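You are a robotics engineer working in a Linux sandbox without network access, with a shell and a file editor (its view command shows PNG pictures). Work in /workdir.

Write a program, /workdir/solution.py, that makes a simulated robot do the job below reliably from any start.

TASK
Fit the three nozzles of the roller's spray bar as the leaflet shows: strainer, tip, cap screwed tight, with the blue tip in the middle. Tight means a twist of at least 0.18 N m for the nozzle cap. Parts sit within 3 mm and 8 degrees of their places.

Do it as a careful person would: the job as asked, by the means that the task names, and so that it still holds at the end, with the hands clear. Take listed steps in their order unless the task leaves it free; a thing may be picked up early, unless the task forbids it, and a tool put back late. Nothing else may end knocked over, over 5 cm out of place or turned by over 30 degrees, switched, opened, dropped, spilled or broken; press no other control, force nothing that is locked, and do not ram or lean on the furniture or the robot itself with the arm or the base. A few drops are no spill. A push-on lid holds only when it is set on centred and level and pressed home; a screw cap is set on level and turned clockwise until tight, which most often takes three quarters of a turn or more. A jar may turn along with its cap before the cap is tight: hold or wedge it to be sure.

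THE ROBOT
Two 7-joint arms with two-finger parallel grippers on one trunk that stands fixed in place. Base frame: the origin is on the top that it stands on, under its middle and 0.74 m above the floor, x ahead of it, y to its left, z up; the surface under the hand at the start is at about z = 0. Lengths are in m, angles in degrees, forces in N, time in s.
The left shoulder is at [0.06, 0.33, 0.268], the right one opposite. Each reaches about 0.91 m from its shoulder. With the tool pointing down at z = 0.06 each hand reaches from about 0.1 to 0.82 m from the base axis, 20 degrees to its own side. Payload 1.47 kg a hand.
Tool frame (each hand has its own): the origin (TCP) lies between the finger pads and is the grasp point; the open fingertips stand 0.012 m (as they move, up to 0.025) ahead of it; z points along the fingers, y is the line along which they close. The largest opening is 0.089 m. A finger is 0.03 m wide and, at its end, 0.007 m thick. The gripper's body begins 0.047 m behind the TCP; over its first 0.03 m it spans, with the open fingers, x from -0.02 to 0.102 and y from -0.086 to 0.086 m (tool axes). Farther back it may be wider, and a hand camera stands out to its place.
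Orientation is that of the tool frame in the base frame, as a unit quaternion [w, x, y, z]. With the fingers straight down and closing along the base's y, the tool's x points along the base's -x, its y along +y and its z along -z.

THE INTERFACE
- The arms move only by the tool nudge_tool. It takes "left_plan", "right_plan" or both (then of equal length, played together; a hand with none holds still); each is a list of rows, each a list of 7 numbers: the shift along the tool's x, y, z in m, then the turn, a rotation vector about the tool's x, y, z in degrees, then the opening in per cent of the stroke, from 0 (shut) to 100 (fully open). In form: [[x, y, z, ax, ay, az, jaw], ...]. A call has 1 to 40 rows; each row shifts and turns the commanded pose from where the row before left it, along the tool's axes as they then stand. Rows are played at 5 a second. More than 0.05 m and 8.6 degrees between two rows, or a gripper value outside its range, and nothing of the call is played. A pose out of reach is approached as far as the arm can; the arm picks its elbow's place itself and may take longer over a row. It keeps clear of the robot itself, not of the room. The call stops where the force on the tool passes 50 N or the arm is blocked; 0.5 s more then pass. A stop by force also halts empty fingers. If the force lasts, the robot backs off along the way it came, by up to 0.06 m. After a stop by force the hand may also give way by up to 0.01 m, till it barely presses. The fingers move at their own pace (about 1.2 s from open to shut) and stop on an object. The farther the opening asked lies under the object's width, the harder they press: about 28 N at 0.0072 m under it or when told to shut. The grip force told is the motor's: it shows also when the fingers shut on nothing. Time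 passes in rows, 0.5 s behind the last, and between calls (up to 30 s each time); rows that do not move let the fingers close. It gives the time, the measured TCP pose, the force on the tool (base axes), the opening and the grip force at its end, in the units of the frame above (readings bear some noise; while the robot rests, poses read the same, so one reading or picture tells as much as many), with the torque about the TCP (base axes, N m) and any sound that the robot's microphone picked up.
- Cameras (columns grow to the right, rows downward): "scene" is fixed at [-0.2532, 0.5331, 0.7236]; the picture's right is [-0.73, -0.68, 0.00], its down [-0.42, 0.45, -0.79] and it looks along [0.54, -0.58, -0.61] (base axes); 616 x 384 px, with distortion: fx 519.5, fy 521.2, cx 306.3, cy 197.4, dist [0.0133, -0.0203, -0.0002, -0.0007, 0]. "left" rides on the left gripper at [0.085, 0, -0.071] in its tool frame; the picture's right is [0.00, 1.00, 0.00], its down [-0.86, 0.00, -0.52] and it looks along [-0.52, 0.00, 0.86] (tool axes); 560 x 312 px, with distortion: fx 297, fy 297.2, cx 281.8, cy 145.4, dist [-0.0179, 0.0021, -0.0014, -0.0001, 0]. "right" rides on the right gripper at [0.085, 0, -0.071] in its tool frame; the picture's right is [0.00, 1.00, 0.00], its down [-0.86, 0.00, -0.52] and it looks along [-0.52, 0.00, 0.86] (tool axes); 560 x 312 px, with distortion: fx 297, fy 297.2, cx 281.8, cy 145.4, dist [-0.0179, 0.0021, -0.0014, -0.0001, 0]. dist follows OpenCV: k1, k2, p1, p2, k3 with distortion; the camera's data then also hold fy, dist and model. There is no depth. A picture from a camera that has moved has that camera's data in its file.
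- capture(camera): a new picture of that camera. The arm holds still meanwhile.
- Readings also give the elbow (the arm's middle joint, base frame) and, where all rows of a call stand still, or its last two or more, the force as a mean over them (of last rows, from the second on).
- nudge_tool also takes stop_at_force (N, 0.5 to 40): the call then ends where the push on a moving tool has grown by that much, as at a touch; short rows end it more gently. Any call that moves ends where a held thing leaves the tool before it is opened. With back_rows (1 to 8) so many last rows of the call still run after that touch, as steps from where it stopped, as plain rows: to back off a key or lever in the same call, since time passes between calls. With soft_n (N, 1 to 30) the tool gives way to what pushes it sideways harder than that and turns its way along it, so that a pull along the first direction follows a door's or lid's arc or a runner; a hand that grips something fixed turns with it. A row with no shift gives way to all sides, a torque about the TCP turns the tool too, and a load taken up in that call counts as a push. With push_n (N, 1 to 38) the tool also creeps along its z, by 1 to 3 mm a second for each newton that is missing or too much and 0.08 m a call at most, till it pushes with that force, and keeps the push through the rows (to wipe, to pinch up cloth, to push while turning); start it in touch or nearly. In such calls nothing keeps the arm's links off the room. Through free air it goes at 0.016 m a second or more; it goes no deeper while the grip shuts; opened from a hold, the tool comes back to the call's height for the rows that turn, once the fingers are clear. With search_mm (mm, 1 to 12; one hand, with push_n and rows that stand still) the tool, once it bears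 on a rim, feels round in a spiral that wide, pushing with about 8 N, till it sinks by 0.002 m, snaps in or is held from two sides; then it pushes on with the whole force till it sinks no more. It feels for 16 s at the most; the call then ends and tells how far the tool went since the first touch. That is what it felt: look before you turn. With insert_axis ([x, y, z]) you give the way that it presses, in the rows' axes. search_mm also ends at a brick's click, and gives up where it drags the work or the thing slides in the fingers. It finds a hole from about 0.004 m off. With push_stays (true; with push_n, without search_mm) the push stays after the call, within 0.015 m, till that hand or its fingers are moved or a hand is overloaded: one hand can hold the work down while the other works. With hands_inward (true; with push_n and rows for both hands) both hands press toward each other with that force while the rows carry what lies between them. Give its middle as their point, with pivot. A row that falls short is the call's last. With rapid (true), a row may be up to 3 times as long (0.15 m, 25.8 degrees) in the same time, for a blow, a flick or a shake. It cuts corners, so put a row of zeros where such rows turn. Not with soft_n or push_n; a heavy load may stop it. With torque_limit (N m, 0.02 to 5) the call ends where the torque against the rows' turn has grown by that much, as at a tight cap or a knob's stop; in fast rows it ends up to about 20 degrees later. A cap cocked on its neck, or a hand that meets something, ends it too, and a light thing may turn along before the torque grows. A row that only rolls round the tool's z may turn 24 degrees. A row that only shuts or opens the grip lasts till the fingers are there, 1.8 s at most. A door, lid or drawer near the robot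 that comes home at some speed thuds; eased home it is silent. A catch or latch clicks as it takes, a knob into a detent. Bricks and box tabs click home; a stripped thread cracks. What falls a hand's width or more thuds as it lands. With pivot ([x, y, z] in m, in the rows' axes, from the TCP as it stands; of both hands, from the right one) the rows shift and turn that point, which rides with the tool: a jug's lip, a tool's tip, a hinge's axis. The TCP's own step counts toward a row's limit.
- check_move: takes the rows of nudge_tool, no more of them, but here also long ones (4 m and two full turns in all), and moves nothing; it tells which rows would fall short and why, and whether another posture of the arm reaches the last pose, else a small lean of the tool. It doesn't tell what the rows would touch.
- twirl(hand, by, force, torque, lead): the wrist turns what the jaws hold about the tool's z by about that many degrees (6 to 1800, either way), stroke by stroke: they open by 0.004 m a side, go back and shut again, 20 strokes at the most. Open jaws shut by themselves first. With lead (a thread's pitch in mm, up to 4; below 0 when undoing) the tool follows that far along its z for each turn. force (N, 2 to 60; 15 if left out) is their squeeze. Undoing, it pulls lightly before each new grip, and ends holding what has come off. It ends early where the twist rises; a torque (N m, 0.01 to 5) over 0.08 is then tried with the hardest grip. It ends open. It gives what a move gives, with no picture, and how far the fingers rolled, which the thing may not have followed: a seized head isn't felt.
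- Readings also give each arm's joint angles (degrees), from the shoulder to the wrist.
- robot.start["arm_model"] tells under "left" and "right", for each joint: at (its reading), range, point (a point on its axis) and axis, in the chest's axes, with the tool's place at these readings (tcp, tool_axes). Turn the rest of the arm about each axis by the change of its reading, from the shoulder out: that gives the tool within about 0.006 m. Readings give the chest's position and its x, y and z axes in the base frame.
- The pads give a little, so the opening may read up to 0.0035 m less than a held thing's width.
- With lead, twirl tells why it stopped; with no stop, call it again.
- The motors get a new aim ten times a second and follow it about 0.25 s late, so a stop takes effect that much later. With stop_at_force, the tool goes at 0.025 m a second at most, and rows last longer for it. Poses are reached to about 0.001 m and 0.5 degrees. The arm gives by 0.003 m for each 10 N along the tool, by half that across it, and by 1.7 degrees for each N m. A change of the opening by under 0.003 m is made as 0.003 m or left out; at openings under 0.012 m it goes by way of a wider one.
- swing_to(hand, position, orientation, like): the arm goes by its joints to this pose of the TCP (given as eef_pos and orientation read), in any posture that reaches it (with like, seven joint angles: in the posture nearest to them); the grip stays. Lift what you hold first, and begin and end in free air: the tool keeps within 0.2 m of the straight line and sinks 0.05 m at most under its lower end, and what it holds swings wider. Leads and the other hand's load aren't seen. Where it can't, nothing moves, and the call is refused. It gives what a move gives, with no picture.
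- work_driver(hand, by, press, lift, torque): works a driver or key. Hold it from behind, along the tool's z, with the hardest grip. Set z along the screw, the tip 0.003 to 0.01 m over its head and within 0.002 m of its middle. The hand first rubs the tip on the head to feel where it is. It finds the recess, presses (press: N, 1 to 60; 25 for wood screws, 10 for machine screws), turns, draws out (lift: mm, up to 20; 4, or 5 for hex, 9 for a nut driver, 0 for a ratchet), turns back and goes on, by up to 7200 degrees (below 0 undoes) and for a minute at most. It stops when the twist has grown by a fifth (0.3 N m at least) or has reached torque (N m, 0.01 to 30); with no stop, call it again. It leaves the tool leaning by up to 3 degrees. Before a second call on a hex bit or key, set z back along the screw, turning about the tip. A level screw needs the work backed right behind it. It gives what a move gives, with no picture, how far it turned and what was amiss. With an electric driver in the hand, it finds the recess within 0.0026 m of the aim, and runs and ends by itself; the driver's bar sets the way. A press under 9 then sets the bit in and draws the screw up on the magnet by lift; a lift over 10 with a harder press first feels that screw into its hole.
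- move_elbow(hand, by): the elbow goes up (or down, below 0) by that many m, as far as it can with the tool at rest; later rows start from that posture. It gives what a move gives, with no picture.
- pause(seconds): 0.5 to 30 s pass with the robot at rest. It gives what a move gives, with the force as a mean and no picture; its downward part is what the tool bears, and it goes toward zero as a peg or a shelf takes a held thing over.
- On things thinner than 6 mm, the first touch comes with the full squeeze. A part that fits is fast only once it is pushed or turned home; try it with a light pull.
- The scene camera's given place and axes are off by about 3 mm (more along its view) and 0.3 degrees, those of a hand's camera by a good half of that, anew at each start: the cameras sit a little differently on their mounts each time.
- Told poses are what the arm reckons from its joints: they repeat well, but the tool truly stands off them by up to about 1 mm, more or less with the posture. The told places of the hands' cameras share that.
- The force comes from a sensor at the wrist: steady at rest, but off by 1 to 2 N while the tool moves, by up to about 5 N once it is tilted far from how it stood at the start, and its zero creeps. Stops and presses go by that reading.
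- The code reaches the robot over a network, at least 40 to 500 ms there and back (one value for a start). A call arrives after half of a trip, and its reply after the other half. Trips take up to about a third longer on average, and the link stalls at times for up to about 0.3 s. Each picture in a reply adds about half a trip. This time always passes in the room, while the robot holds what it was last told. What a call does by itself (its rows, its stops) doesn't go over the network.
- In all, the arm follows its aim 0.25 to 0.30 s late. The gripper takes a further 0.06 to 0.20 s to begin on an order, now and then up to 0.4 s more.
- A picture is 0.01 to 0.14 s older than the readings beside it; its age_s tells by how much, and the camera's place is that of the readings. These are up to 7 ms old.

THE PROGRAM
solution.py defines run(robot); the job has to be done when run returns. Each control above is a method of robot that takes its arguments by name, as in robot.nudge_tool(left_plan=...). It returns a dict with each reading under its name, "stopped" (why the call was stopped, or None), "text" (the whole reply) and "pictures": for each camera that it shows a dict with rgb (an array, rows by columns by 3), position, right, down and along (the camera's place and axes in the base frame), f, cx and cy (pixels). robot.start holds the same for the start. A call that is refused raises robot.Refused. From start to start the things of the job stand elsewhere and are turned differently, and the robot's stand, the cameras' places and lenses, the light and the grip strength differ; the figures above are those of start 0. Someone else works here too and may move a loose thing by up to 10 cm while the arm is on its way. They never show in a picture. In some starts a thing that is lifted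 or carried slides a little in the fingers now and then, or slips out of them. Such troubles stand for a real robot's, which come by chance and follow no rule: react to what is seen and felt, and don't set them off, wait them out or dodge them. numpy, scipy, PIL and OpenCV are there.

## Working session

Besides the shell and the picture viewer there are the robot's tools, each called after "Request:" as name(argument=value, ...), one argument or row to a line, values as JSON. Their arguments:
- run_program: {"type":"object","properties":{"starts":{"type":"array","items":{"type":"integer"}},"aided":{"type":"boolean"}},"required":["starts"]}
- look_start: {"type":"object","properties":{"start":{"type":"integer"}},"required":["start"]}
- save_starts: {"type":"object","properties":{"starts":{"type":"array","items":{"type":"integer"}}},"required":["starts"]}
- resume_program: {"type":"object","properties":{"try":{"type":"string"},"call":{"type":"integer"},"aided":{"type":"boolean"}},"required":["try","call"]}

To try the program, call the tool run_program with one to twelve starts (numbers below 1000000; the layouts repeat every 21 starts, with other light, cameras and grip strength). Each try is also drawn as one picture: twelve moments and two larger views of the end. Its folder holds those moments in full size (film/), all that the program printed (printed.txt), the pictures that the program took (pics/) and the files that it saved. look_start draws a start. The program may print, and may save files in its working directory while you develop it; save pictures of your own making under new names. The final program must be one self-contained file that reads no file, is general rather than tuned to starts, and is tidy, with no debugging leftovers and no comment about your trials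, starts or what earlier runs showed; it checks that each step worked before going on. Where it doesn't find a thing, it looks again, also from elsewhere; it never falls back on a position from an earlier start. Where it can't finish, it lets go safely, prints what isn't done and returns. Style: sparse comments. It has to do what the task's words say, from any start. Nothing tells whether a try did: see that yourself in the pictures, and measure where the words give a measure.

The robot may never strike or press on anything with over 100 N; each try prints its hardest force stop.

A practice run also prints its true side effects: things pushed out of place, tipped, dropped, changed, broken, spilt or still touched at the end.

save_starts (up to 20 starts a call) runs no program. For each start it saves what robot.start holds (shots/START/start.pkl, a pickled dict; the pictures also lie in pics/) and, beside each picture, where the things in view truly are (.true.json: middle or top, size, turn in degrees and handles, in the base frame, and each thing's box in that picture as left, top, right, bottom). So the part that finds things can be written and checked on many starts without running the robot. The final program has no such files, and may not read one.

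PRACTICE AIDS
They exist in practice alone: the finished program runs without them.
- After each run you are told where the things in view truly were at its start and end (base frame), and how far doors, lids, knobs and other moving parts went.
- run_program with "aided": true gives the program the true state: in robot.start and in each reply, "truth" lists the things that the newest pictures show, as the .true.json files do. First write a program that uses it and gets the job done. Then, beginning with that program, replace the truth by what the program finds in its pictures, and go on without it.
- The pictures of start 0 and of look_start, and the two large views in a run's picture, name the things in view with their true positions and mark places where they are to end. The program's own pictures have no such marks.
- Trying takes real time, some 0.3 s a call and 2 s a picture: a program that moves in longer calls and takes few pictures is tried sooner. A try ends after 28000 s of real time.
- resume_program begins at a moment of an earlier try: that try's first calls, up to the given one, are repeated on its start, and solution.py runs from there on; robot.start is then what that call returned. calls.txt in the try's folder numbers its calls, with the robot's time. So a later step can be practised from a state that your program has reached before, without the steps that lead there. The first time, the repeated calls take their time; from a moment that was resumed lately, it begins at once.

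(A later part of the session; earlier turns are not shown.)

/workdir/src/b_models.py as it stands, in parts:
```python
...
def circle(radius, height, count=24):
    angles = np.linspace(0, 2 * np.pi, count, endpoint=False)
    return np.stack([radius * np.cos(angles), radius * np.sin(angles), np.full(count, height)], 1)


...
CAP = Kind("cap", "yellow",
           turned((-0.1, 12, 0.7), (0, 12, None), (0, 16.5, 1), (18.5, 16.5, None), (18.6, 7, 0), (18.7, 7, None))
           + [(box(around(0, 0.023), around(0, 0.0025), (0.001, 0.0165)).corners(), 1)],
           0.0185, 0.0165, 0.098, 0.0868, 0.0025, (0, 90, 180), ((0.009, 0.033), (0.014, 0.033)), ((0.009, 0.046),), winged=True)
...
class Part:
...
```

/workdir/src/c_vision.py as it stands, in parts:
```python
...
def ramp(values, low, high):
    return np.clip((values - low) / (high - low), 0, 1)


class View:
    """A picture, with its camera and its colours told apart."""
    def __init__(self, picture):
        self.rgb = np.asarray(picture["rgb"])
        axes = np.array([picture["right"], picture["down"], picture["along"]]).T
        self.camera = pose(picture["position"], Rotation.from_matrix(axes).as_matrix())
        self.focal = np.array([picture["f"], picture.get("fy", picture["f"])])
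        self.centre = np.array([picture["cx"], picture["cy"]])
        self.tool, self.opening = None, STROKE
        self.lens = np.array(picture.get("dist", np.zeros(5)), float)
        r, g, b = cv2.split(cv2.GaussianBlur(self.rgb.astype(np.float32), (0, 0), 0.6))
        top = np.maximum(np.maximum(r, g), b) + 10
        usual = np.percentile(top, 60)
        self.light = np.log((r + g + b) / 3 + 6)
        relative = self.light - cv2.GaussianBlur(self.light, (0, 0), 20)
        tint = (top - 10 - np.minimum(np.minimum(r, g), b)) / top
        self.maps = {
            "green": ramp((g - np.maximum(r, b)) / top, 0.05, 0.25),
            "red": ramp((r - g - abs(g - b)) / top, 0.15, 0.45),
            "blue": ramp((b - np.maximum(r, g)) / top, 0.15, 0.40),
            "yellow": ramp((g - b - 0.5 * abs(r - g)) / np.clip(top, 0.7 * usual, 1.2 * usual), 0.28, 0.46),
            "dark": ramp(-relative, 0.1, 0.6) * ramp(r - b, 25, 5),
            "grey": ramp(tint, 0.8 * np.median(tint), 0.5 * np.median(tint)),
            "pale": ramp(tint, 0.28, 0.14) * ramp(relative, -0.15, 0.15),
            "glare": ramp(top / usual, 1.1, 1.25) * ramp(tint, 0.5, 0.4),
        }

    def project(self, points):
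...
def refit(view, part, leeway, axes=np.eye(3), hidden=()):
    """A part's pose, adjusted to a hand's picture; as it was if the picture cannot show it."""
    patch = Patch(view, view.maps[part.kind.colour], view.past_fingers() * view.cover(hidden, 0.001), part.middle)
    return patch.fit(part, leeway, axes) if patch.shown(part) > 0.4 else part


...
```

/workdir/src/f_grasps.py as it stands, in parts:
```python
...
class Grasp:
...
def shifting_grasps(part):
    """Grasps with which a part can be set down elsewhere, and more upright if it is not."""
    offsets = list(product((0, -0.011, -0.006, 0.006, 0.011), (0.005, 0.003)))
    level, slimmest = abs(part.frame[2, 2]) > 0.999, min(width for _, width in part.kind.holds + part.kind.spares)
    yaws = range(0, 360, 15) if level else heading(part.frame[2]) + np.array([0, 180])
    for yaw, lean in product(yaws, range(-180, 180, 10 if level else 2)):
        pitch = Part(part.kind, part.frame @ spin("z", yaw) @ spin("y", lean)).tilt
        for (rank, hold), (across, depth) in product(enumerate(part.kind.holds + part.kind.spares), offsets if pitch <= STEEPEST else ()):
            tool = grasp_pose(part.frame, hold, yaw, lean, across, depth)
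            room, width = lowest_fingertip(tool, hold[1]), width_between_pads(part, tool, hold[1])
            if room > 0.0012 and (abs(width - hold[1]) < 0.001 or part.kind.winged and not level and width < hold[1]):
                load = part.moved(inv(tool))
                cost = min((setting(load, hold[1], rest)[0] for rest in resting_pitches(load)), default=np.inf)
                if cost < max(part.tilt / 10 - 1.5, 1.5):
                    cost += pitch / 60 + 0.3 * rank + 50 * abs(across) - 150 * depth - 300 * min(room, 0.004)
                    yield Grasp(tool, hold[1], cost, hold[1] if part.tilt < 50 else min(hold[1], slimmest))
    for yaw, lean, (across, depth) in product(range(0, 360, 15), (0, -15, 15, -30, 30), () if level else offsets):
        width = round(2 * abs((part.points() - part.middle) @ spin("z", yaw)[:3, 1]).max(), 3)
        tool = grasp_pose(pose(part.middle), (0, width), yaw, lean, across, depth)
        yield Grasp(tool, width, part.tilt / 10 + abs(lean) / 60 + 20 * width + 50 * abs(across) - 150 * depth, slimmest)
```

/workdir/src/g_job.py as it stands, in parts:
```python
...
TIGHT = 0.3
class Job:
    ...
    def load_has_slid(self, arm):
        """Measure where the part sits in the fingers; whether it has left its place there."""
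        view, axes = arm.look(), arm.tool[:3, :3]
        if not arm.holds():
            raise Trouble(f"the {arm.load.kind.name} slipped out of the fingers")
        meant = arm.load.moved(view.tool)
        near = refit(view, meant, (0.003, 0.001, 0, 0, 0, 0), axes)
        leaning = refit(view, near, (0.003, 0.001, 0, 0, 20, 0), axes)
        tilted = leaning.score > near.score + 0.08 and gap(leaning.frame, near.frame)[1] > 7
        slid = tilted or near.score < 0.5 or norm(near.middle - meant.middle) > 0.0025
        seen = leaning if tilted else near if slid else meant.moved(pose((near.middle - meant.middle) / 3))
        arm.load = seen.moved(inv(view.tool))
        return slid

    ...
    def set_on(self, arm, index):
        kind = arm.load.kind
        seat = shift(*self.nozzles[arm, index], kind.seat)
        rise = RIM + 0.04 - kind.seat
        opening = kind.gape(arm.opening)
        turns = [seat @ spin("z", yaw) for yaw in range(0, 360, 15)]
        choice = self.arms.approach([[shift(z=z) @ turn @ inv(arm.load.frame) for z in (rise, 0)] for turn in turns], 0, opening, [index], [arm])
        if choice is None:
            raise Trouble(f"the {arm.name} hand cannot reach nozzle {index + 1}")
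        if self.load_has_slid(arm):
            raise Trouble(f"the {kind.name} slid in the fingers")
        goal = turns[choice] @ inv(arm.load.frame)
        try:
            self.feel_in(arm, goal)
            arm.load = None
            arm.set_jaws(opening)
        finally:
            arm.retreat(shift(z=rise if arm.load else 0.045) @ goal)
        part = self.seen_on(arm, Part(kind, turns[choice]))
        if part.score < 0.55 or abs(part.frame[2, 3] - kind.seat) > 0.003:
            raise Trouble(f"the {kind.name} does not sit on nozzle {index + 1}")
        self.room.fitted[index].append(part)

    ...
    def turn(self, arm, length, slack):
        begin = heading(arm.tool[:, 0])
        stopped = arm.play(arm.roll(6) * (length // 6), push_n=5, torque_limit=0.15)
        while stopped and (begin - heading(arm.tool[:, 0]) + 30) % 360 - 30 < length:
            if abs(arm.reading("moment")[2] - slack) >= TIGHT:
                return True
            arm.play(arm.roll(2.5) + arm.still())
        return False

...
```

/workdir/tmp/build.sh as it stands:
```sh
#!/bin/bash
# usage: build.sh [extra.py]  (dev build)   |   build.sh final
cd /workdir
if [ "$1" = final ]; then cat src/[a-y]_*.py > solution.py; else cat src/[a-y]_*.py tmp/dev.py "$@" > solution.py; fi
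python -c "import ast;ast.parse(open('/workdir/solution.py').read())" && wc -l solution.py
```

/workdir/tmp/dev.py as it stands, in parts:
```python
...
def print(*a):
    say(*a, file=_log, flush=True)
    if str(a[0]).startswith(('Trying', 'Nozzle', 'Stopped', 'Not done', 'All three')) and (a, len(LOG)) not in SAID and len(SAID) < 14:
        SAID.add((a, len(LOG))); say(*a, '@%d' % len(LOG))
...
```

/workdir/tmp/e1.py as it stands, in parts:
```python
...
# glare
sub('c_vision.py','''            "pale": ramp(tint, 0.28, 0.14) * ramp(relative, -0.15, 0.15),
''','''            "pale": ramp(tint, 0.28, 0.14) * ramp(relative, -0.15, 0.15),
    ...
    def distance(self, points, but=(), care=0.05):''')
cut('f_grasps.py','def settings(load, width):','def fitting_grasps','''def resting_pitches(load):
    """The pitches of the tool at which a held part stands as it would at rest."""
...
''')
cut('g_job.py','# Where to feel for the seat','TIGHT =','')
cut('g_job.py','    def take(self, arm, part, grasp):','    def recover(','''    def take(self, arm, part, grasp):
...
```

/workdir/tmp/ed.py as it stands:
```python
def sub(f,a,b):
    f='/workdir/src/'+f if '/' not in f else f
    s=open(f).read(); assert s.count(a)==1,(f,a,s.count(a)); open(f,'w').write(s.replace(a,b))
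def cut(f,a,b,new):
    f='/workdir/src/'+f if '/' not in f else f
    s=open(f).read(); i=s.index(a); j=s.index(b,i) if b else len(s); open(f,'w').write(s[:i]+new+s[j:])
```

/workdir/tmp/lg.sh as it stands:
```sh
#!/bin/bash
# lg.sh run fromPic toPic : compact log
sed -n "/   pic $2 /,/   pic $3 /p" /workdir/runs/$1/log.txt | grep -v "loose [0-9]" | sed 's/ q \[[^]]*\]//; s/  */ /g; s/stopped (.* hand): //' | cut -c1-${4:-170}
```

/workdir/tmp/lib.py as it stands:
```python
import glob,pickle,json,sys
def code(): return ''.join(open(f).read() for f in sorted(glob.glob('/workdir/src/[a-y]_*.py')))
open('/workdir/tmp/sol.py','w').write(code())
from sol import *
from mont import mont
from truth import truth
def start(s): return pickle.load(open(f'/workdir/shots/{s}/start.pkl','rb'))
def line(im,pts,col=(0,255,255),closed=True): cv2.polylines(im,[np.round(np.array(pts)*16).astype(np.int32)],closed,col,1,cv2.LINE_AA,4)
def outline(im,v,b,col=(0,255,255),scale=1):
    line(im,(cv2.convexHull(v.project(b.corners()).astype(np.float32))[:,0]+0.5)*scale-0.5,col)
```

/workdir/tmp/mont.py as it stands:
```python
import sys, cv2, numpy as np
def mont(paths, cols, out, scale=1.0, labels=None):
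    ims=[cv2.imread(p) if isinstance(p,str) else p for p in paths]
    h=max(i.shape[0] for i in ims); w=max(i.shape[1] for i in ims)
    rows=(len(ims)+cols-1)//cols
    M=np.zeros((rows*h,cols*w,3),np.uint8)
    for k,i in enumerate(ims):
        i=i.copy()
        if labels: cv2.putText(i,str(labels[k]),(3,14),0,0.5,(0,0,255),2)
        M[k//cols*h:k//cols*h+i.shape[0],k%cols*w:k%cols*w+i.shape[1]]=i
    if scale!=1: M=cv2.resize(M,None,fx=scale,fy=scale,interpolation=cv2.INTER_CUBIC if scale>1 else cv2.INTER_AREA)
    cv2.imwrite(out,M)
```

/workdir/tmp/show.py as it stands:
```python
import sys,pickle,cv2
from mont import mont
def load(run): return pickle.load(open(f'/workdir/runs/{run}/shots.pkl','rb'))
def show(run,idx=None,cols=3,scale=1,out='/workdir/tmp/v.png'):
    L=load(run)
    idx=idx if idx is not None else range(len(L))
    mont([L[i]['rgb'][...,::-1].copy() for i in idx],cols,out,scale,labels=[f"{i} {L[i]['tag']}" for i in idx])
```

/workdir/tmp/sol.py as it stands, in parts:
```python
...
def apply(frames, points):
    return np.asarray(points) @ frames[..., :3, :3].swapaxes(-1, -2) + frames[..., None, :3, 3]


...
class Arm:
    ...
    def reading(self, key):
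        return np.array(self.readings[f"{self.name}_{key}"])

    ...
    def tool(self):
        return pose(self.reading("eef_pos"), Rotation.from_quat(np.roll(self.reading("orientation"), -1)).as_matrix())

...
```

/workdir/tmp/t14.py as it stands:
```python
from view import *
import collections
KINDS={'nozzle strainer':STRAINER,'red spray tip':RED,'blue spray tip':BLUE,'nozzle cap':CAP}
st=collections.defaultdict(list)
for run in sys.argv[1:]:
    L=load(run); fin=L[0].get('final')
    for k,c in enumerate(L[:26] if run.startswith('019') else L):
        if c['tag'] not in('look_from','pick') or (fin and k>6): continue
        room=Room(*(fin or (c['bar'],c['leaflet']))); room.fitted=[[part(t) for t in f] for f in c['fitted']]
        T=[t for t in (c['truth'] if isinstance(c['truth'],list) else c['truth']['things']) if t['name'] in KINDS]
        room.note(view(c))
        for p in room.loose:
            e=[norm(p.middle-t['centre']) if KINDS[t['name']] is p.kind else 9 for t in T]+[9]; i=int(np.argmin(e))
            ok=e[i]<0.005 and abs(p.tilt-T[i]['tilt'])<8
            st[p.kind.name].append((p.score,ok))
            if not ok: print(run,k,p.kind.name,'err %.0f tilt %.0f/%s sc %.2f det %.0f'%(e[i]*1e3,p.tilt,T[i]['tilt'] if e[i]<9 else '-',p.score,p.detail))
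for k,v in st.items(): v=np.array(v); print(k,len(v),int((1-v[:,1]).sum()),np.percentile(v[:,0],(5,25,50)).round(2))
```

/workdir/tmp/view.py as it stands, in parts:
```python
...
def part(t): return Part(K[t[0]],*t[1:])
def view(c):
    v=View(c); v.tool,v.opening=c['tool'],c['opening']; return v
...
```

```bash
cd /workdir/tmp; python - <<'EOF'
from ed import *
sub('f_grasps.py','''        yield Grasp(tool, width, part.tilt / 10 + abs(lean) / 60 + 20 * width + 50 * abs(across) - 150 * depth, slimmest)
''','''        cost = part.tilt / 10 + abs(lean) / 60 + 20 * width + 50 * abs(across) - 150 * depth
        yield Grasp(tool, width, cost, min(width, slimmest))
''')
EOF
cd ..; tmp/build.sh; cat tmp/mrun.py | head -30; cd tmp; time python mrun.py 0 2>&1 | tail -5
```

```text
1422 solution.py
from mock import *
import time,types,sys
def go(n,verbose=False,parts=None):
    m=Mock(n); bar,leaf=furniture(n); world=[]
    for t in parts or (truth(n)+[t for t in (truth(n+21) if n+21<40 else []) if not any(norm(np.subtract(t['centre'],o['centre']))<0.01 for o in truth(n))]):
        if t['name'] in KINDS:
            k=KINDS[t['name']]; tilt=min(k.rests,key=lambda r:abs(r-t['tilt']))
            world.append(resting(k,tilt).moved(shift(*t['centre'][:2],round(t['foot_top_z'][0],3)*(tilt==0))@spin('z',t['yaw'])))
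    out=[]; ang={}
    def look(self): m.looks+=1; return types.SimpleNamespace(tool=self.tool,camera=self.tool@LENS)
    def place(self,views): self.room.bar,self.room.leaflet=bar,leaf; return True
    def note(self,view): self.loose=list(world)
    def refit(view,part,*a,**k): return Part(part.kind,part.frame,1.0)
    def set_jaws(self,o): self.jaws=o; self.play(self.still())
    def nudge(**k):
        r=Mock.nudge_tool(m,**k); h='left' if 'left_plan' in k else 'right'
        if r[h+'_gripper_width']<0.026: m.r[h+'_gripper_width']+=0.008
        return dict(m.r)
    m.nudge_tool=nudge
    def take(self,arm,part,g):
        O['take'](self,arm,part,g); world.remove(part); out.append('%s%s(%.0f)'%(arm.name[0].upper(),part.kind.name[0],np.degrees(np.arccos(-g.tool[2,2].clip(-1,1)))))
    def put_down(self,arm,arms):
        O['put_down'](self,arm,arms); p=self.room.loose.pop(); p=p.moved(shift(z=-p.points()[:,2].min())); self.room.loose.append(p); world.append(p); out.append('put%.0f'%world[-1].tilt)
    def turn(self,arm,length,slack):
        O['turn'](self,arm,length,slack); k=tuple(arm.tool[:2,3].round(1)); ang[k]=ang.get(k,0)+length; out.append(arm.name[0]+str(length//30)); return ang[k]>=540
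    def travel(self,p,g=None):
        r=O['travel'](self,p,g)
        if not r: out.append('NOWAY')
        return r
    Arm.look,Job.place_furniture,Room.note,Job.take,Job.put_down,Job.turn,Arm.travel=look,place,note,take,put_down,turn,travel
0 parts 9 calls 2470 looks 685 195s Rs(0) [Trying again: the strainer did not go onto the nozzle.] put0 Rs(0) [Trying again: the strainer did not go onto the nozzle.] put0 Rs(0) [Trying again: the strainer did not go onto the nozzle.] put0 Rs(0) [Trying again: the strainer did not go onto the nozzle.] put0 Rs(0) [Trying again: the strainer did not go onto the nozzle.] put0 Rs(0) [Trying again: the strainer did not go onto the nozzle.] put0 Rs(0) [Trying again: the strainer did not go onto the nozzle.] put0 Rs(0) [Trying again: the strainer did not go onto the nozzle.] put0 Rs(0) [Trying again: the strainer did not go onto the nozzle.] put0 Rs(0) [Trying again: the strainer did not go onto the nozzle.] put0 Rs(0) [Trying again: the strainer did not go onto the nozzle.] put0 Rs(0) [Trying again: the strainer did not go onto the nozzle.] put0 Rs(0) [Trying again: the strainer did not go onto the nozzle.] put0 Rs(0) [Trying again: the strainer did not go onto the nozzle.] put0 Rs(0) [Trying again: the strainer did not go onto the nozzle.] put0 Rs(0) [Trying again: the strainer did not go onto the nozzle.] put0 Rs(0) [Trying again: the strainer did not go onto the nozzle.] put0 Rs(0) [Trying again: the strainer did not go onto the nozzle.] put0 Rs(0) [Trying again: the strainer did not go onto the nozzle.] put0 Rs(0) [Trying again: the strainer did not go onto the nozzle.] put0 Rs(0) [Trying again: the strainer did not go onto the nozzle.] put0 Rs(0) [Trying again: the strainer did not go onto the nozzle.] put0 Rs(0) [Trying again: the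 strainer did not go onto the nozzle.] put0 Rs(0) [Trying again: the strainer did not go onto the nozzle.] put0 Rs(0) [Trying again: the strainer did not go onto the nozzle.] put0 Rs(0) [Trying again: the strainer did not go onto the nozzle.] put0 Rs(0) [Trying again: the strainer did not go onto the nozzle.] put0 Rs(0) [Trying again: the strainer did not go onto the nozzle.] put0 Rs(0) [Trying again: the strainer did not go onto the nozzle.] put0 Rs(0) [Trying again: the strainer did not go onto the nozzle.] put0 Rs(0) [Trying again: the strainer did not go onto the nozzle.] put0 Rs(0) [Trying again: the strainer did not go onto the nozzle.] put0 Rs(0) [Trying again: the strainer did not go onto the nozzle.] put0 Rs(0) [Trying again: the strainer did not go onto the nozzle.] put0 Rs(0) [Trying again: the strainer did not go onto the nozzle.] put0 Rs(0) [Trying again: the strainer did not go onto the nozzle.] put0 Rr(0) [Trying again: the red tip did not go onto the nozzle.] put0 Lr(0) [Trying again: the red tip did not go onto the nozzle.] put0 Lr(0) [Trying again: the red tip did not go onto the nozzle.] put0 Lr(0) [Trying again: the red tip did not go onto the nozzle.] put0 Lr(0) [Trying again: the red tip did not go onto the nozzle.] put0 Lr(0) [Trying again: the red tip did not go onto the nozzle.] put0 Lr(0) [Trying again: the red tip did not go onto the nozzle.] put0 Lr(0) [Trying again: the red tip did not go onto the nozzle.] put0 Lr(0) [Trying again: the red tip did not go onto the nozzle.] put0 Lr(0) [Trying again: the red tip did not go onto the nozzle.] put0 Rr(0) [Trying again: the red tip did not go onto the nozzle.] put0 Rr(0) [Trying again: the red tip did not go onto the nozzle.] put0 Rb(0) [Trying again: the blue tip did not go onto the nozzle.] put0 Rb(0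) [Trying again: the blue tip did not go onto the nozzle.] put0 Rb(0) [Trying again: the blue tip did not go onto the nozzle.] put0 Rb(0) [Trying again: the blue tip did not go onto the nozzle.] put0 Rb(0) [Trying again: the blue tip did not go onto the nozzle.] put0 Rb(0) [Trying again: the blue tip did not go onto the nozzle.] put0 Rb(0) [Trying again: the blue tip did not go onto the nozzle.] put0 Rb(0) [Trying again: the blue tip did not go onto the nozzle.] put0 Rb(0) [Trying again: the blue tip did not go onto the nozzle.] put0 Rb(0) [Trying again: the blue tip did not go onto the nozzle.] put0 Rb(0) [Trying again: the blue tip did not go onto the nozzle.] put0 Rb(0) [Trying again: the blue tip did not go onto the nozzle.] put0 Rr(0) [Trying again: the red tip did not go onto the nozzle.] put0 Rr(0) [Trying again: the red tip did not go onto the nozzle.] put0 Rr(0) [Trying again: the red tip did not go onto the nozzle.] put0 Rr(0) [Trying again: the red tip did not go onto the nozzle.] put0 Rr(0) [Trying again: the red tip did not go onto the nozzle.] put0 Rr(0) [Trying again: the red tip did not go onto the nozzle.] put0 Rr(0) [Trying again: the red tip did not go onto the nozzle.] put0 Rr(0) [Trying again: the red tip did not go onto the nozzle.] put0 Rr(0) [Trying again: the red tip did not go onto the nozzle.] put0 Rr(0) [Trying again: the red tip did not go onto the nozzle.] put0 Rr(0) [Trying again: the red tip did not go onto the nozzle.] put0 Rr(0) [Trying again: the red tip did not go onto the nozzle.] put0 Rc(0) [Trying again: the cap did not go onto the nozzle.] put0 Rc(0) [Trying again: the cap did not go onto the nozzle.] put0 Rc(0) [Trying again: the cap did not go onto the nozzle.] put0 Rc(0) [Trying again: the cap did not go onto the nozzle.] put0 Rc(0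) [Trying again: the cap did not go onto the nozzle.] put0 Lc(0) [Trying again: the cap did not go onto the nozzle.] put0 Lc(0) [Trying again: the cap did not go onto the nozzle.] put0 Lc(0) [Trying again: the cap did not go onto the nozzle.] put0 Lc(0) [Trying again: the cap did not go onto the nozzle.] put0 Lc(0) [Trying again: the cap did not go onto the nozzle.] put0 Lc(0) [Trying again: the cap did not go onto the nozzle.] put0 Lc(0) [Trying again: the cap did not go onto the nozzle.] l6 l6 l6 [Trying again: the cap was not gripped as meant.] [Trying again: the cap was not gripped as meant.] [Trying again: the cap was not gripped as meant.] [Trying again: the cap was not gripped as meant.] [Trying again: the cap was not gripped as meant.] [Trying again: the cap was not gripped as meant.] [Trying again: the cap was not gripped as meant.] [Trying again: the cap was not gripped as meant.] [Trying again: the cap was not gripped as meant.] [Trying again: the cap was not gripped as meant.] [Trying again: the cap was not gripped as meant.] [Trying again: the cap was not gripped as meant.] l6 l6 l6 [Trying again: the cap was not gripped as meant.] [Trying again: the cap was not gripped as meant.] [Trying again: the cap was not gripped as meant.] [Trying again: the cap was not gripped as meant.] [Trying again: the cap was not gripped as meant.] [Trying again: the cap was not gripped as meant.] [Trying again: the cap was not gripped as meant.] [Trying again: the cap was not gripped as meant.] [Trying again: the cap was not gripped as meant.] [Trying again: the cap was not gripped as meant.] [Trying again: the cap was not gripped as meant.] [Trying again: the cap was not gripped as meant.] l6 l6 l6 [All three nozzles are fitted and tight.]
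real	3m15.615s
user	3m15.041s
sys	0m0.325s
```

Request:
run_program(
  starts=[0],
  aided=true,
)

```text
start 0: the program ran to its end; ended at 1162 s after 579 calls; force stops 0; side effects: none; picture: runs/022_start0/film.png
truly, at the start (base frame, m): nozzle strainer middle [0.256, 0.1, 0.016], turned -150.0 degrees; red spray tip middle [0.071, -0.175, 0.011], turned -18.0 degrees; nozzle strainer middle [0.222, -0.09, 0.016], turned -124.0 degrees; blue spray tip middle [0.231, 0.029, 0.011], turned 2.0 degrees; nozzle strainer middle [0.099, 0.126, 0.016], turned -104.0 degrees; red spray tip middle [0.378, -0.306, 0.011], turned -60.0 degrees; nozzle cap middle [0.383, 0.049, 0.009], turned -75.0 degrees; nozzle cap middle [0.289, -0.013, 0.009], turned 100.0 degrees; nozzle cap middle [0.158, -0.085, 0.009], turned 57.0 degrees; spray bar leaflet middle [0.551, 0.056, 0.133], turned -93.0 degrees; hose clips box middle [0.665, 0.47, 0.045], turned -84.0 degrees
truly, at the end (base frame, m): red spray tip middle [0.33, 0.115, 0.1], turned 56.0 degrees; blue spray tip middle [0.33, -0.001, 0.1], turned -15.0 degrees; red spray tip middle [0.33, -0.115, 0.1], turned -31.0 degrees; nozzle cap middle [0.33, 0.0, 0.092], turned -66.0 degrees; nozzle cap middle [0.33, 0.115, 0.092], turned 124.0 degrees; nozzle cap middle [0.33, -0.115, 0.092], turned 65.0 degrees
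Trying again: the cap slid in the fingers. @58
Trying again: the cap slid in the fingers. @66
Trying again: the cap slid in the fingers. @70
All three nozzles are fitted and tight. @92
```

View /workdir/runs/022_start0/film.png

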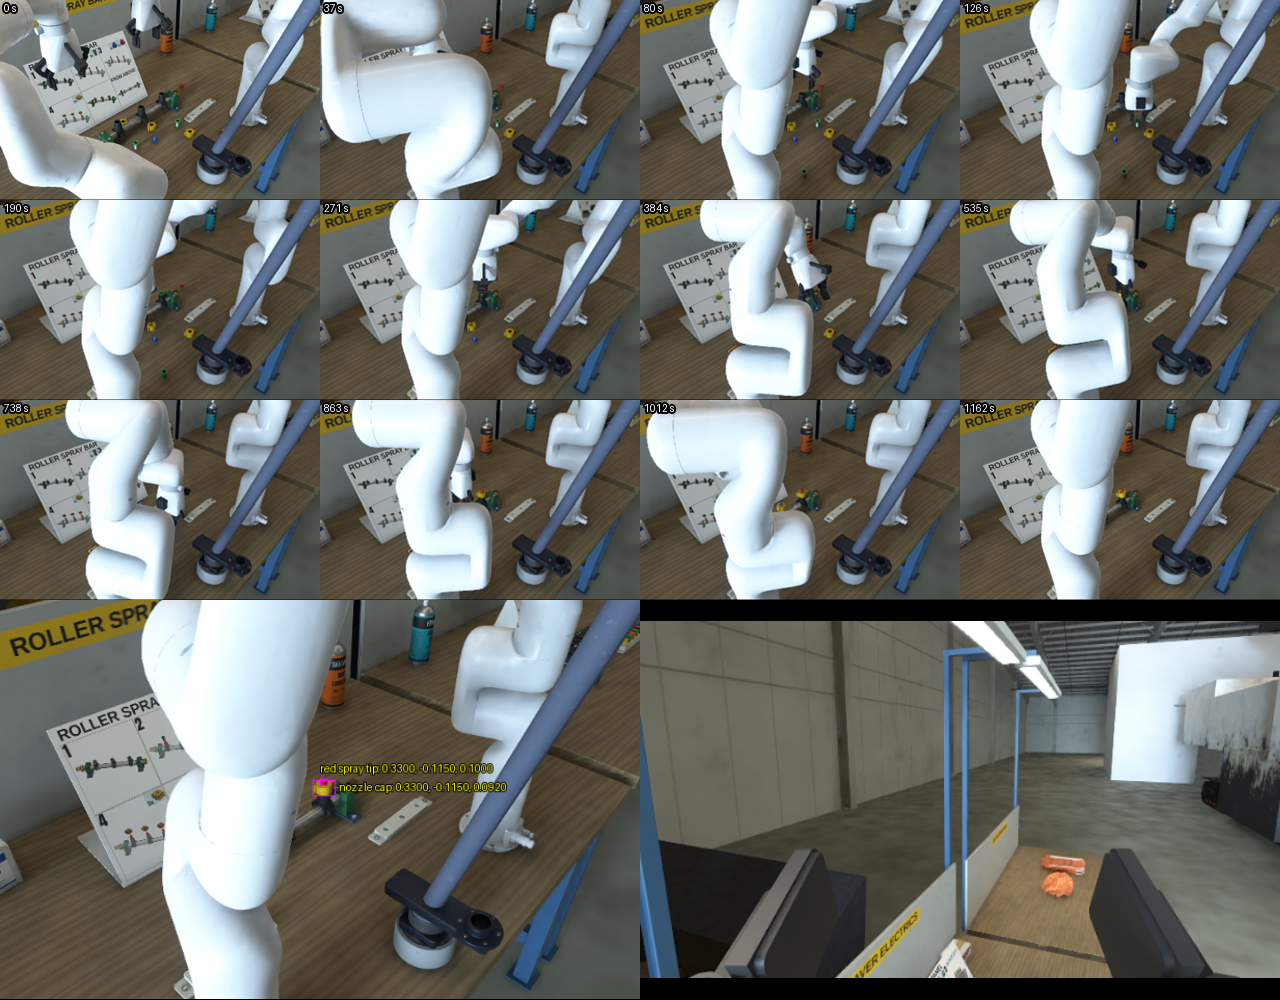

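```bash
cd /workdir; grep -A2 "load_has_slid" runs/022_start0/log.txt | grep -v "^--" | sed 's/  */ /g; s/\[[^]]*\] tilt/tilt/' | cut -c1-125 | head -60; tmp/lg.sh 022_start0 49 53 140
```

```text
 pic 18 load_has_slid call 76
 refit strainer tilt 0 yaw -15 sc 0.74 | err(tool) [ 0.2 -0.1 -0.3] tilt 1 yaw -139.0 moved [1.4 0.2 0. ] 0.0
 refit strainer tilt 4 yaw -15 sc 0.77 | err(tool) [-0.2 -0.1 -0.3] tilt 1 yaw -139.0 moved [-0.4 0. -0. ] 3.5
 pic 22 load_has_slid call 97
 refit strainer tilt 0 yaw -15 sc 0.78 | err(tool) [-0.6 0.3 0.5] tilt 0 yaw -165.0 moved [0.8 0.4 0. ] 0.0
 refit strainer tilt 4 yaw -15 sc 0.81 | err(tool) [-0.9 0.3 0.5] tilt 0 yaw -165.0 moved [-0.3 0. -0. ] 3.6
 pic 26 load_has_slid call 118
 refit strainer tilt 0 yaw -45 sc 0.80 | err(tool) [ 2.4 0.2 -0.1] tilt 1 yaw -150.0 moved [0.9 0.1 0. ] 0.0
 refit strainer tilt 3 yaw -45 sc 0.83 | err(tool) [ 2.1 0.2 -0.1] tilt 1 yaw -150.0 moved [-0.3 0. 0. ] 3.0
 pic 30 load_has_slid call 141
 refit red tip tilt 0 yaw 30 sc 0.84 | err(tool) [1.4 0.3 0.3] tilt 0 yaw -30.0 moved [0.5 0.2 0. ] 0.0
 refit red tip tilt 2 yaw 30 sc 0.84 | err(tool) [1.2 0.3 0.3] tilt 0 yaw -30.0 moved [-0.2 -0. 0. ] 2.1
 pic 34 load_has_slid call 162
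 refit blue tip tilt 0 yaw -15 sc 0.79 | err(tool) [ 1.7 0.4 -0.8] tilt 1 yaw -13.0 moved [ 0.2 -0.1 -0. ] 0.0
 refit blue tip tilt 9 yaw -15 sc 0.80 | err(tool) [ 1. 0.3 -0.8] tilt 1 yaw -13.0 moved [-0.7 -0.1 0. ] 8.7
 pic 38 load_has_slid call 189
 refit red tip tilt 0 yaw 75 sc 0.80 | err(tool) [ 0.2 -0.8 -0.2] tilt 0 yaw 58.0 moved [ 1. -0.7 -0. ] 0.0
 refit red tip tilt 7 yaw 75 sc 0.81 | err(tool) [-0.3 -1. -0.2] tilt 0 yaw 58.0 moved [-0.5 -0.3 -0. ] 6.9
 pic 42 load_has_slid call 212
 refit cap tilt 0 yaw 60 sc 0.78 | err(tool) [ 1.1 1.3 -0. ] tilt 0 yaw 60.0 moved [0.7 0.4 0. ] 0.0
 refit cap tilt 3 yaw 60 sc 0.78 | err(tool) [ 1. 1.3 -0. ] tilt 0 yaw 60.0 moved [-0.2 -0. -0. ] 3.3
 pic 54 load_has_slid call 306
 refit cap tilt 0 yaw 100 sc 0.73 | err(tool) [-0.2 -0.4 -0. ] tilt 1 yaw 100.0 moved [ 0.7 -0.3 -0. ] 0.0
 refit cap tilt 0 yaw 100 sc 0.73 | err(tool) [-0.2 -0.4 -0. ] tilt 1 yaw 100.0 moved [-0. -0. 0.] 0.1
 pic 57 load_has_slid call 327
 refit cap tilt 0 yaw 105 sc 0.38 | err(tool) [-0.5 0.7 -0.3] tilt 0 yaw 105.0 moved [0.4 0.1 0. ] 0.0
 refit cap tilt 10 yaw 105 sc 0.38 | err(tool) [-0.7 0.8 -0.3] tilt 0 yaw 105.0 moved [-0.2 0. -0. ] 9.5
 pic 58 load_has_slid call 329
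 refit cap tilt 0 yaw 105 sc 0.38 | err(tool) [-0.6 0.7 -0.3] tilt 0 yaw 105.0 moved [-0. -0. 0.] 0.0
 refit cap tilt 11 yaw 105 sc 0.38 | err(tool) [-0.8 0.8 -0.3] tilt 0 yaw 105.0 moved [-0.2 0.1 -0. ] 10.6
 pic 62 load_has_slid call 355
 refit cap tilt 0 yaw 105 sc 0.63 | err(tool) [-0.7 0.1 -0.6] tilt 0 yaw -75.0 moved [ 1. -0.6 -0. ] 0.0
 refit cap tilt 2 yaw 105 sc 0.62 | err(tool) [-0.7 -0. -0.6] tilt 0 yaw -75.0 moved [ 0. -0.1 -0. ] 2.2
 pic 65 load_has_slid call 378
 refit cap tilt 0 yaw 105 sc 0.38 | err(tool) [-0.7 0. -0. ] tilt 0 yaw -70.0 moved [ 0.8 -0.6 0. ] 0.0
 refit cap tilt 6 yaw 105 sc 0.38 | err(tool) [-0.8 -0. -0. ] tilt 0 yaw -70.0 moved [-0.1 -0. 0. ] 5.5
 pic 66 load_has_slid call 380
 refit cap tilt 0 yaw 105 sc 0.38 | err(tool) [-0.8 -0. 0.1] tilt 0 yaw -70.0 moved [ 0. -0. 0.] 0.0
 refit cap tilt 6 yaw 105 sc 0.38 | err(tool) [-0.9 0. 0.1] tilt 0 yaw -70.0 moved [-0.2 0. -0. ] 5.7
 pic 69 load_has_slid call 403
 refit cap tilt 0 yaw 105 sc 0.39 | err(tool) [-0.6 1.4 -1. ] tilt 0 yaw -75.0 moved [1.4 0.1 0. ] 0.0
 refit cap tilt 10 yaw 105 sc 0.39 | err(tool) [-0.9 1.4 -1. ] tilt 0 yaw -75.0 moved [-0.3 -0. -0. ] 10.3
 pic 70 load_has_slid call 405
 refit cap tilt 0 yaw 105 sc 0.39 | err(tool) [-0.6 1.2 -1. ] tilt 0 yaw -75.0 moved [ 0. -0. 0.] 0.0
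 refit cap tilt 10 yaw 105 sc 0.39 | err(tool) [-0.9 1.3 -1. ] tilt 0 yaw -75.0 moved [-0.3 0. 0. ] 10.2
 pic 73 load_has_slid call 428
 refit cap tilt 0 yaw 105 sc 0.56 | err(tool) [-0.3 0.7 -0.1] tilt 0 yaw -75.0 moved [1. 0. 0.] 0.0
 refit cap tilt 0 yaw 105 sc 0.56 | err(tool) [-0.3 0.7 -0.1] tilt 0 yaw -75.0 moved [0. 0. 0.] 0.3
 pic 83 load_has_slid call 501
 refit cap tilt 0 yaw 120 sc 0.60 | err(tool) [ 0.1 0.3 -0.4] tilt 1 yaw 120.0 moved [ 0.2 0. -0. ] 0.0
 refit cap tilt 10 yaw 120 sc 0.60 | err(tool) [-0.2 0.4 -0.4] tilt 1 yaw 120.0 moved [-0.3 0.2 -0. ] 9.4
 pic 49 seen_on call 272
 refit cap [ 329. -114.9 91. ] tilt 0 yaw 71 sc 0.81 | err(tool) [0.4 1. 1. ] tilt 0 yaw 71.0 moved [-0. -0.1 5.1] 8.9
 > stroke 0
 c273 548.5 l swing [ 328.5 -114.8 161.2] yaw 45.5 w 56.1 F [-0.1 -0.5 0.5] Mz -0.01 
 c274 551.6 l nudge 12 5 [ 328.8 -114.8 115.1] yaw 45.4 w 56.1 F [-0.3 -0.4 0.3] Mz -0.01 
 c275 553.6 l nudge 1 [ 329.1 -115.1 115.3] yaw 45.4 w 32.8 F [-0.6 -0.1 1.1] Mz -0.05 
 c276 554.5 l nudge 30 5 0.15 [ 328.9 -115.6 115. ] yaw 43.7 w 32.8 F [-0.2 -1.8 0.6] Mz -0.2 stopped in row 2 (left hand): the torque grew 
 c277 555.6 l nudge 2 [ 329.2 -115.3 115. ] yaw 42.2 w 32.8 F [-1.2 -1.7 0.5] Mz 0.27 
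 c278 556.6 l nudge 2 [ 329.5 -114.6 115.1] yaw 39.8 w 32.8 F [-0.5 -0.4 0.7] Mz 0.24 
 c279 557.7 l nudge 2 [ 329.6 -114.6 115.1] yaw 37.4 w 32.8 F [ 0.3 -0.4 0.9] Mz 0.23 
 c280 558.7 l nudge 2 [ 329.6 -114.6 115.1] yaw 34.7 w 32.8 F [ 0.1 -0.8 0.1] Mz 0.19 
 c281 559.8 l nudge 2 [ 329.1 -115. 115.1] yaw 32.0 w 32.8 F [-0.7 -1. 0.9] Mz 0.14 
 c282 560.8 l nudge 2 [ 329.5 -114.8 115.1] yaw 29.5 w 32.8 F [ 0.9 -1.3 0.5] Mz 0.17 
 c283 561.9 l nudge 2 [ 329.2 -115. 115.1] yaw 27.3 w 32.8 F [-0.9 0. 1.2] Mz 0.17 
 c284 562.9 l nudge 2 [ 329.2 -115. 115.1] yaw 25.0 w 32.8 F [ 0. -1.9 0.6] Mz 0.33 
 c285 564.4 l nudge 1 [ 329.1 -115.1 115.1] yaw 24.3 w 56.1 F [-0.1 -0.8 0.4] Mz -0.01 
 c286 565.6 l nudge 3 [ 328.7 -114.6 160.3] yaw 24.3 w 56.1 F [-0.1 -0.8 0.5] Mz -0.01 
 pic 50 seen_on call 288
 refit cap [ 328.7 -114.5 92. ] tilt 0 yaw 64 sc 0.79 | err(tool) [-1. -0.9 0. ] tilt 0 yaw 65.0 moved [ 0. -0.3 4.1] 14.2
 > find cap 0
 c289 568.5 l nudge 1 [ 328.8 -114.8 160. ] yaw 24.3 w 88.9 F [-0.1 -0.6 0.6] Mz -0.02 
 c290 570.4 l swing [230.5 -12.6 149.1] yaw 0.1 w 88.9 F [ 0.4 0.3 -0.7] Mz -0.05 
 pic 51 look_from call 292
 + pic 51 cap [287.7 -13.3 9.3] tilt 0 yaw 100 sc 0.86 | err(tool) [-0.8 0.3 -1.1] tilt 0 yaw 100.0 det 1169
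 > pick cap fitting_grasps 
 > find cap 0
 c293 574.1 l swing [230.7 -13.7 149. ] yaw 0.0 w 88.9 F [ 0.3 0.7 -0.7] Mz -0.09 
 pic 52 look_from call 295
 + pic 52 cap [288. -12.8 9.3] tilt 0 yaw 100 sc 0.86 | err(tool) [-0.5 -0.2 -0.9] tilt 0 yaw 100.0 det 1167
 > pick cap shifting_grasps
 c296 578.6 l nudge 1 [230.7 -13.8 149.1] yaw 0.0 w 56.8 F [ 0.3 0.6 -0.3] Mz -0.07 
 c297 581.3 l swing [276.7 -15.6 97.9] yaw 9.8 w 56.8 F [-0.6 -0.5 0.4] Mz -0.02 
 pic 53 pick call 299
```

```bash
cd /workdir/tmp; python view.py 022_start0 57 57m 65 65m 73 83; python - <<'EOF'
from lib import *
from show import load
L=load('022_start0')
for k in (57,65):
    c=L[k]; v=View(c); p=c['load']; part=Part(CAP,c['tool']@p[1])
    pts=apply(part.frame,circle(0.012,0.0185,6)); px=np.rint(v.project(pts)).astype(int); print([v.rgb[y,x].tolist() for x,y in px], np.percentile(v.rgb.max(2),60)+10, [round(float(v.maps['glare'][y,x]),2) for x,y in px])
EOF
cd ..; tmp/lg.sh 022_start0 42 49 120 | grep -v "nudge 1 \[" | head -50
```

```text
[[212, 206, 166], [166, 161, 120], [166, 154, 99], [179, 166, 107], [163, 156, 117], [196, 195, 170]] 163.0 [1.0, 0.0, 0.0, 0.36, 0.0, 1.0]
[[207, 202, 166], [165, 161, 122], [165, 153, 99], [178, 166, 104], [165, 157, 119], [192, 191, 168]] 163.0 [1.0, 0.0, 0.0, 0.4, 0.0, 0.95]
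 pic 42 load_has_slid call 212
 refit cap [ 328.3 -115.3 141.1] tilt 0 yaw 60 sc 0.78 | err(tool) [ 1.1 1.3 -0. ] tilt 0 yaw 60.0 moved [0.7 0.4 0. ] 0
 refit cap [ 328.4 -115.2 141.1] tilt 3 yaw 60 sc 0.78 | err(tool) [ 1. 1.3 -0. ] tilt 0 yaw 60.0 moved [-0.2 -0. -0. ] 
 c213 406.5 l nudge 17 3 [ 328.7 -115.3 127.7] yaw -120.2 w 32.8 F [ 0.1 -0.5 0.6] Mz 0.0 
 c214 410.9 l nudge 2 6 3 [ 329.2 -115.2 116.6] yaw -119.6 w 32.8 F [-0.5 -0.1 1.4] Mz -0.03 stopped in row 2 (left hand
 c216 413.5 l nudge 3 [ 328.7 -114.9 161.4] yaw -120.1 w 44.0 F [ 0.2 -0.5 0.8] Mz -0.01 
 pic 43 seen_on call 218
 refit cap [ 328.9 -114.9 95.4] tilt 0 yaw 61 sc 0.86 | err(tool) [0.4 1. 0.6] tilt 0 yaw 62.0 moved [-0. -0.1 0.6] 1.3
 > stroke 0
 c220 420.3 l swing [ 328.7 -115.3 161. ] yaw 61.3 w 56.1 F [-0.1 -0.5 0.9] Mz -0.01 
 c221 423.4 l nudge 12 5 [ 329. -115.3 115.3] yaw 61.2 w 56.1 F [ 0. -0.4 0.6] Mz 0.0 
 c223 432.0 l nudge 30 5 0.15 [ 329.1 -115.3 114.8] yaw -118.6 w 32.8 F [-1.4 1.7 4.8] Mz 0.02 
 c225 435.1 l nudge 3 [ 328.9 -114.7 157.1] yaw -118.6 w 56.1 F [ 0. -0.2 0.5] Mz -0.01 
 pic 44 seen_on call 227
 refit cap [ 328.9 -114.9 95.1] tilt 0 yaw -118 sc 0.85 | err(tool) [0.4 1.1 0.9] tilt 0 yaw -118.0 moved [-0. -0. 1.] 0
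 > stroke 0
 c228 440.9 l swing [ 328.8 -114.7 161.2] yaw 61.8 w 56.1 F [ 0. -0.3 0.7] Mz -0.01 
 c229 443.9 l nudge 12 5 [ 328.7 -115.2 115.7] yaw 61.8 w 56.1 F [-0.1 -0.5 1. ] Mz 0.0 
 c231 452.7 l nudge 30 5 0.15 [ 329.1 -115.6 115. ] yaw -118.2 w 32.8 F [-0.8 1.2 4.8] Mz 0.02 
 c233 455.7 l nudge 3 [ 328.9 -114.3 157.3] yaw -118.2 w 56.1 F [ 0. -0.5 0.4] Mz -0.01 
 pic 45 seen_on call 235
 refit cap [ 329. -114.9 94.4] tilt 0 yaw 62 sc 0.85 | err(tool) [0.4 0.9 0.6] tilt 0 yaw 62.0 moved [-0. -0.2 1.6] 0.1
 > stroke 0
 c236 461.4 l swing [ 328.9 -114.8 161.2] yaw 62.1 w 56.1 F [ 0.1 -0.4 0.7] Mz -0.01 
 c237 464.4 l nudge 12 5 [ 329.3 -114.9 115.4] yaw 62.0 w 56.1 F [-0.1 -0.7 0.5] Mz -0.01 
 c239 473.3 l nudge 30 5 0.15 [ 328.5 -115.7 114.4] yaw -118.4 w 32.8 F [-0.2 -1.2 6.2] Mz 0.02 
 c241 476.4 l nudge 4 [ 328.6 -115. 156.4] yaw -118.0 w 56.1 F [-0.1 -0.3 0.5] Mz 0.0 
 pic 46 seen_on call 243
 refit cap [ 329. -114.9 93.5] tilt 0 yaw -118 sc 0.83 | err(tool) [0.4 1. 0.5] tilt 0 yaw -118.0 moved [-0. -0.1 2.6] 0
 > stroke 0
 c244 482.1 l swing [ 329.1 -114.6 160.9] yaw 61.7 w 56.1 F [-0.2 -0.3 0.6] Mz -0.01 
 c245 485.1 l nudge 12 5 [ 329.4 -115.1 115.2] yaw 61.6 w 56.1 F [-0.3 -0.5 0.6] Mz -0.02 
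 c247 494.0 l nudge 30 5 0.15 [ 329. -115.7 114.2] yaw -118.6 w 32.8 F [-1.7 0.1 5.1] Mz 0.02 
 c249 497.3 l nudge 4 [ 328.6 -114.8 157.2] yaw -118.5 w 56.1 F [ 0. -0.8 0.6] Mz -0.01 
 pic 47 seen_on call 251
 refit cap [ 329. -115. 92.9] tilt 0 yaw 62 sc 0.83 | err(tool) [0.4 0.9 0.1] tilt 0 yaw 62.0 moved [-0. -0.2 3.2] 0.3
 > stroke 0
 c252 503.0 l swing [ 328.8 -114.9 161.6] yaw 61.6 w 56.1 F [-0.2 -0.5 0.8] Mz -0.02 
 c253 506.1 l nudge 12 5 [ 329.1 -115.5 115. ] yaw 61.6 w 56.1 F [ 0.3 -1. 0.8] Mz -0.01 
 c255 514.7 l nudge 30 5 0.15 [ 329.2 -115.2 114.6] yaw -118.2 w 32.8 F [-1.3 1.5 5. ] Mz 0.02 
 c257 517.8 l nudge 3 [ 328.8 -114.6 157.6] yaw -118.2 w 56.1 F [-0.3 -0.3 0.6] Mz -0.01 
 pic 48 seen_on call 259
 refit cap [ 328.9 -114.9 92. ] tilt 0 yaw -118 sc 0.82 | err(tool) [ 0.4 1. -0. ] tilt 0 yaw -118.0 moved [-0. -0. 4.] 
 > stroke 0
 c260 523.6 l swing [ 328.7 -114.6 161.5] yaw 61.8 w 56.1 F [-0.3 -0.6 0.6] Mz -0.02 
 c261 526.6 l nudge 12 5 [ 329.1 -115. 115.3] yaw 61.7 w 56.1 F [ 0. -0.9 0.9] Mz -0.01 
 c263 535.1 l nudge 30 5 0.15 [ 328.8 -116.2 114.5] yaw -106.1 w 32.8 F [-0.1 -1. 1.1] Mz -0.11 stopped in row 30 (left 
 c264 536.2 l nudge 2 [ 328.8 -116.2 114.5] yaw -108.2 w 32.8 F [-0.3 -1.1 0.6] Mz 0.11 
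 c265 537.2 l nudge 2 [ 328.8 -116. 114.5] yaw -110.8 w 32.8 F [-0.2 0.1 1.3] Mz 0.18 
 c266 538.3 l nudge 2 [ 328.8 -116. 114.6] yaw -113.0 w 32.8 F [ 0. -0.6 0.5] Mz 0.2 
```

View /workdir/tmp/v.png

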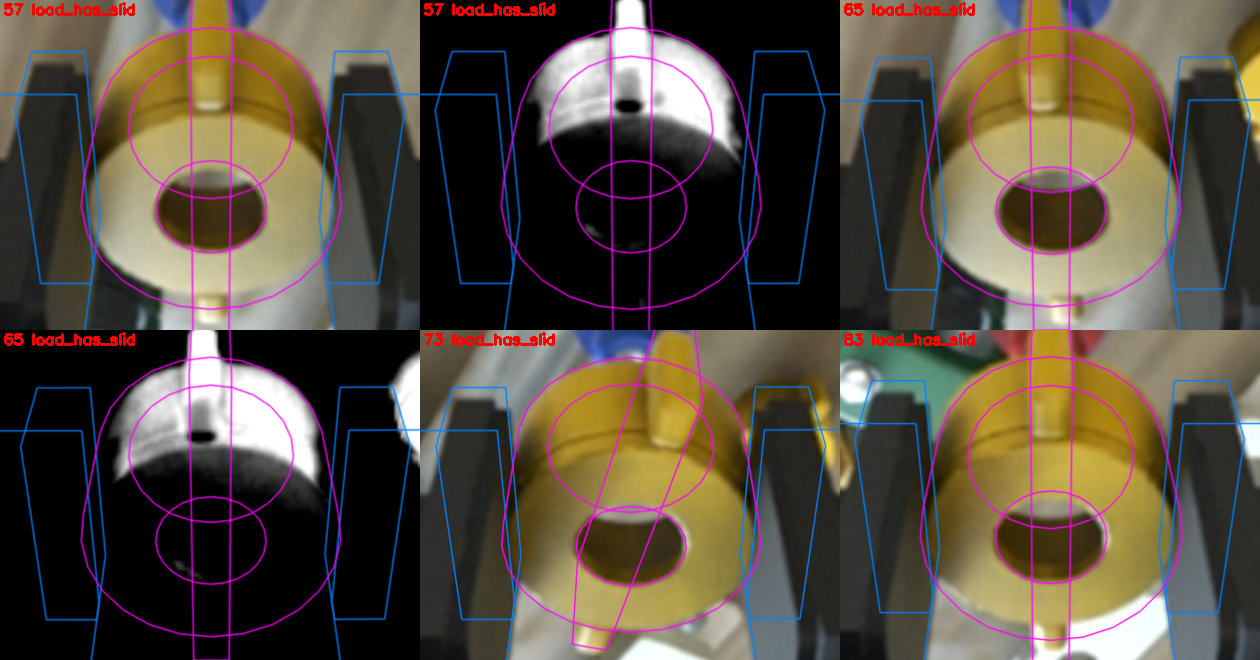

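```bash
cd /workdir/tmp; python - <<'EOF'
from ed import *
sub('c_vision.py','''            "glare": ramp(top / usual, 1.1, 1.25) * ramp(tint, 0.5, 0.4),
''','''            "glare": np.maximum(ramp(top / usual, 1.1, 1.25) * ramp(tint, 0.5, 0.4),
                                ramp(top / usual, 0.75, 0.95) * ramp(sallow - np.median(sallow), 0.04, 0.1)),
''')
sub('c_vision.py','''        self.maps = {
''','''        sallow = (3 * g - 2 * r - b) / top
        self.maps = {
''')
sub('g_job.py','near.score < 0.5 or','near.score < 0.35 or')
sub('g_job.py','(near.middle - meant.middle) / 3','(near.middle - meant.middle) / 2')
EOF
cat > t17.py <<'EOF'
from view import *
for a in sys.argv[1:]:
    run,ks=a.split(':'); L=load(run)
    for k in map(int,ks.split(',')):
        c=L[k]; v=view(c); p=part(c['fits'][0][0]); q=refit(v,p,(0.003,0.001,0,0,0,0),v.tool[:3,:3]); print(run,k,'%.2f'%q.score,((q.middle-p.middle)@v.tool[:3,:3]*1e3).round(1))
EOF
python t17.py 022_start0:42,57,62,65,69,73,83 020_start0:64; python t14.py 022_start0 017_start1 017_start12 017_start14 017_start19 2>&1 | grep -v "^022_start0 [0-9]* strainer" | tail
```

```text
022_start0 42 0.79 [ 0.5  0.6 -0. ]
022_start0 57 0.52 [ 0.3 -0.1  0. ]
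022_start0 62 0.63 [ 0.9 -0.6 -0. ]
022_start0 65 0.53 [ 0.7 -0.7 -0. ]
022_start0 69 0.52 [ 1.5 -0.3  0. ]
022_start0 73 0.61 [ 0.3 -0.  -0. ]
022_start0 83 0.66 [ 0.3 -0.2 -0. ]
020_start0 64 0.51 [-0.2  0.4  0. ]
022_start0 10 cap err 9 tilt 90/0 sc 0.57 det 574
Traceback (most recent call last):
  File "/workdir/tmp/t14.py", line 6, in <module>
    L=load(run); fin=L[0].get('final')
                     ~^^^
IndexError: list index out of range
```

```bash
cd /workdir/tmp; python - <<'EOF'
from ed import *
sub('g_job.py','if abs(arm.reading("moment")[2] - slack) >= TIGHT:','if arm.reading("moment")[2] - slack >= TIGHT:')
sub('g_job.py','if part.score < 0.55 or abs','if part.score < 0.4 or abs')
EOF
cd ..; tmp/build.sh
```

```text
1424 solution.py
```

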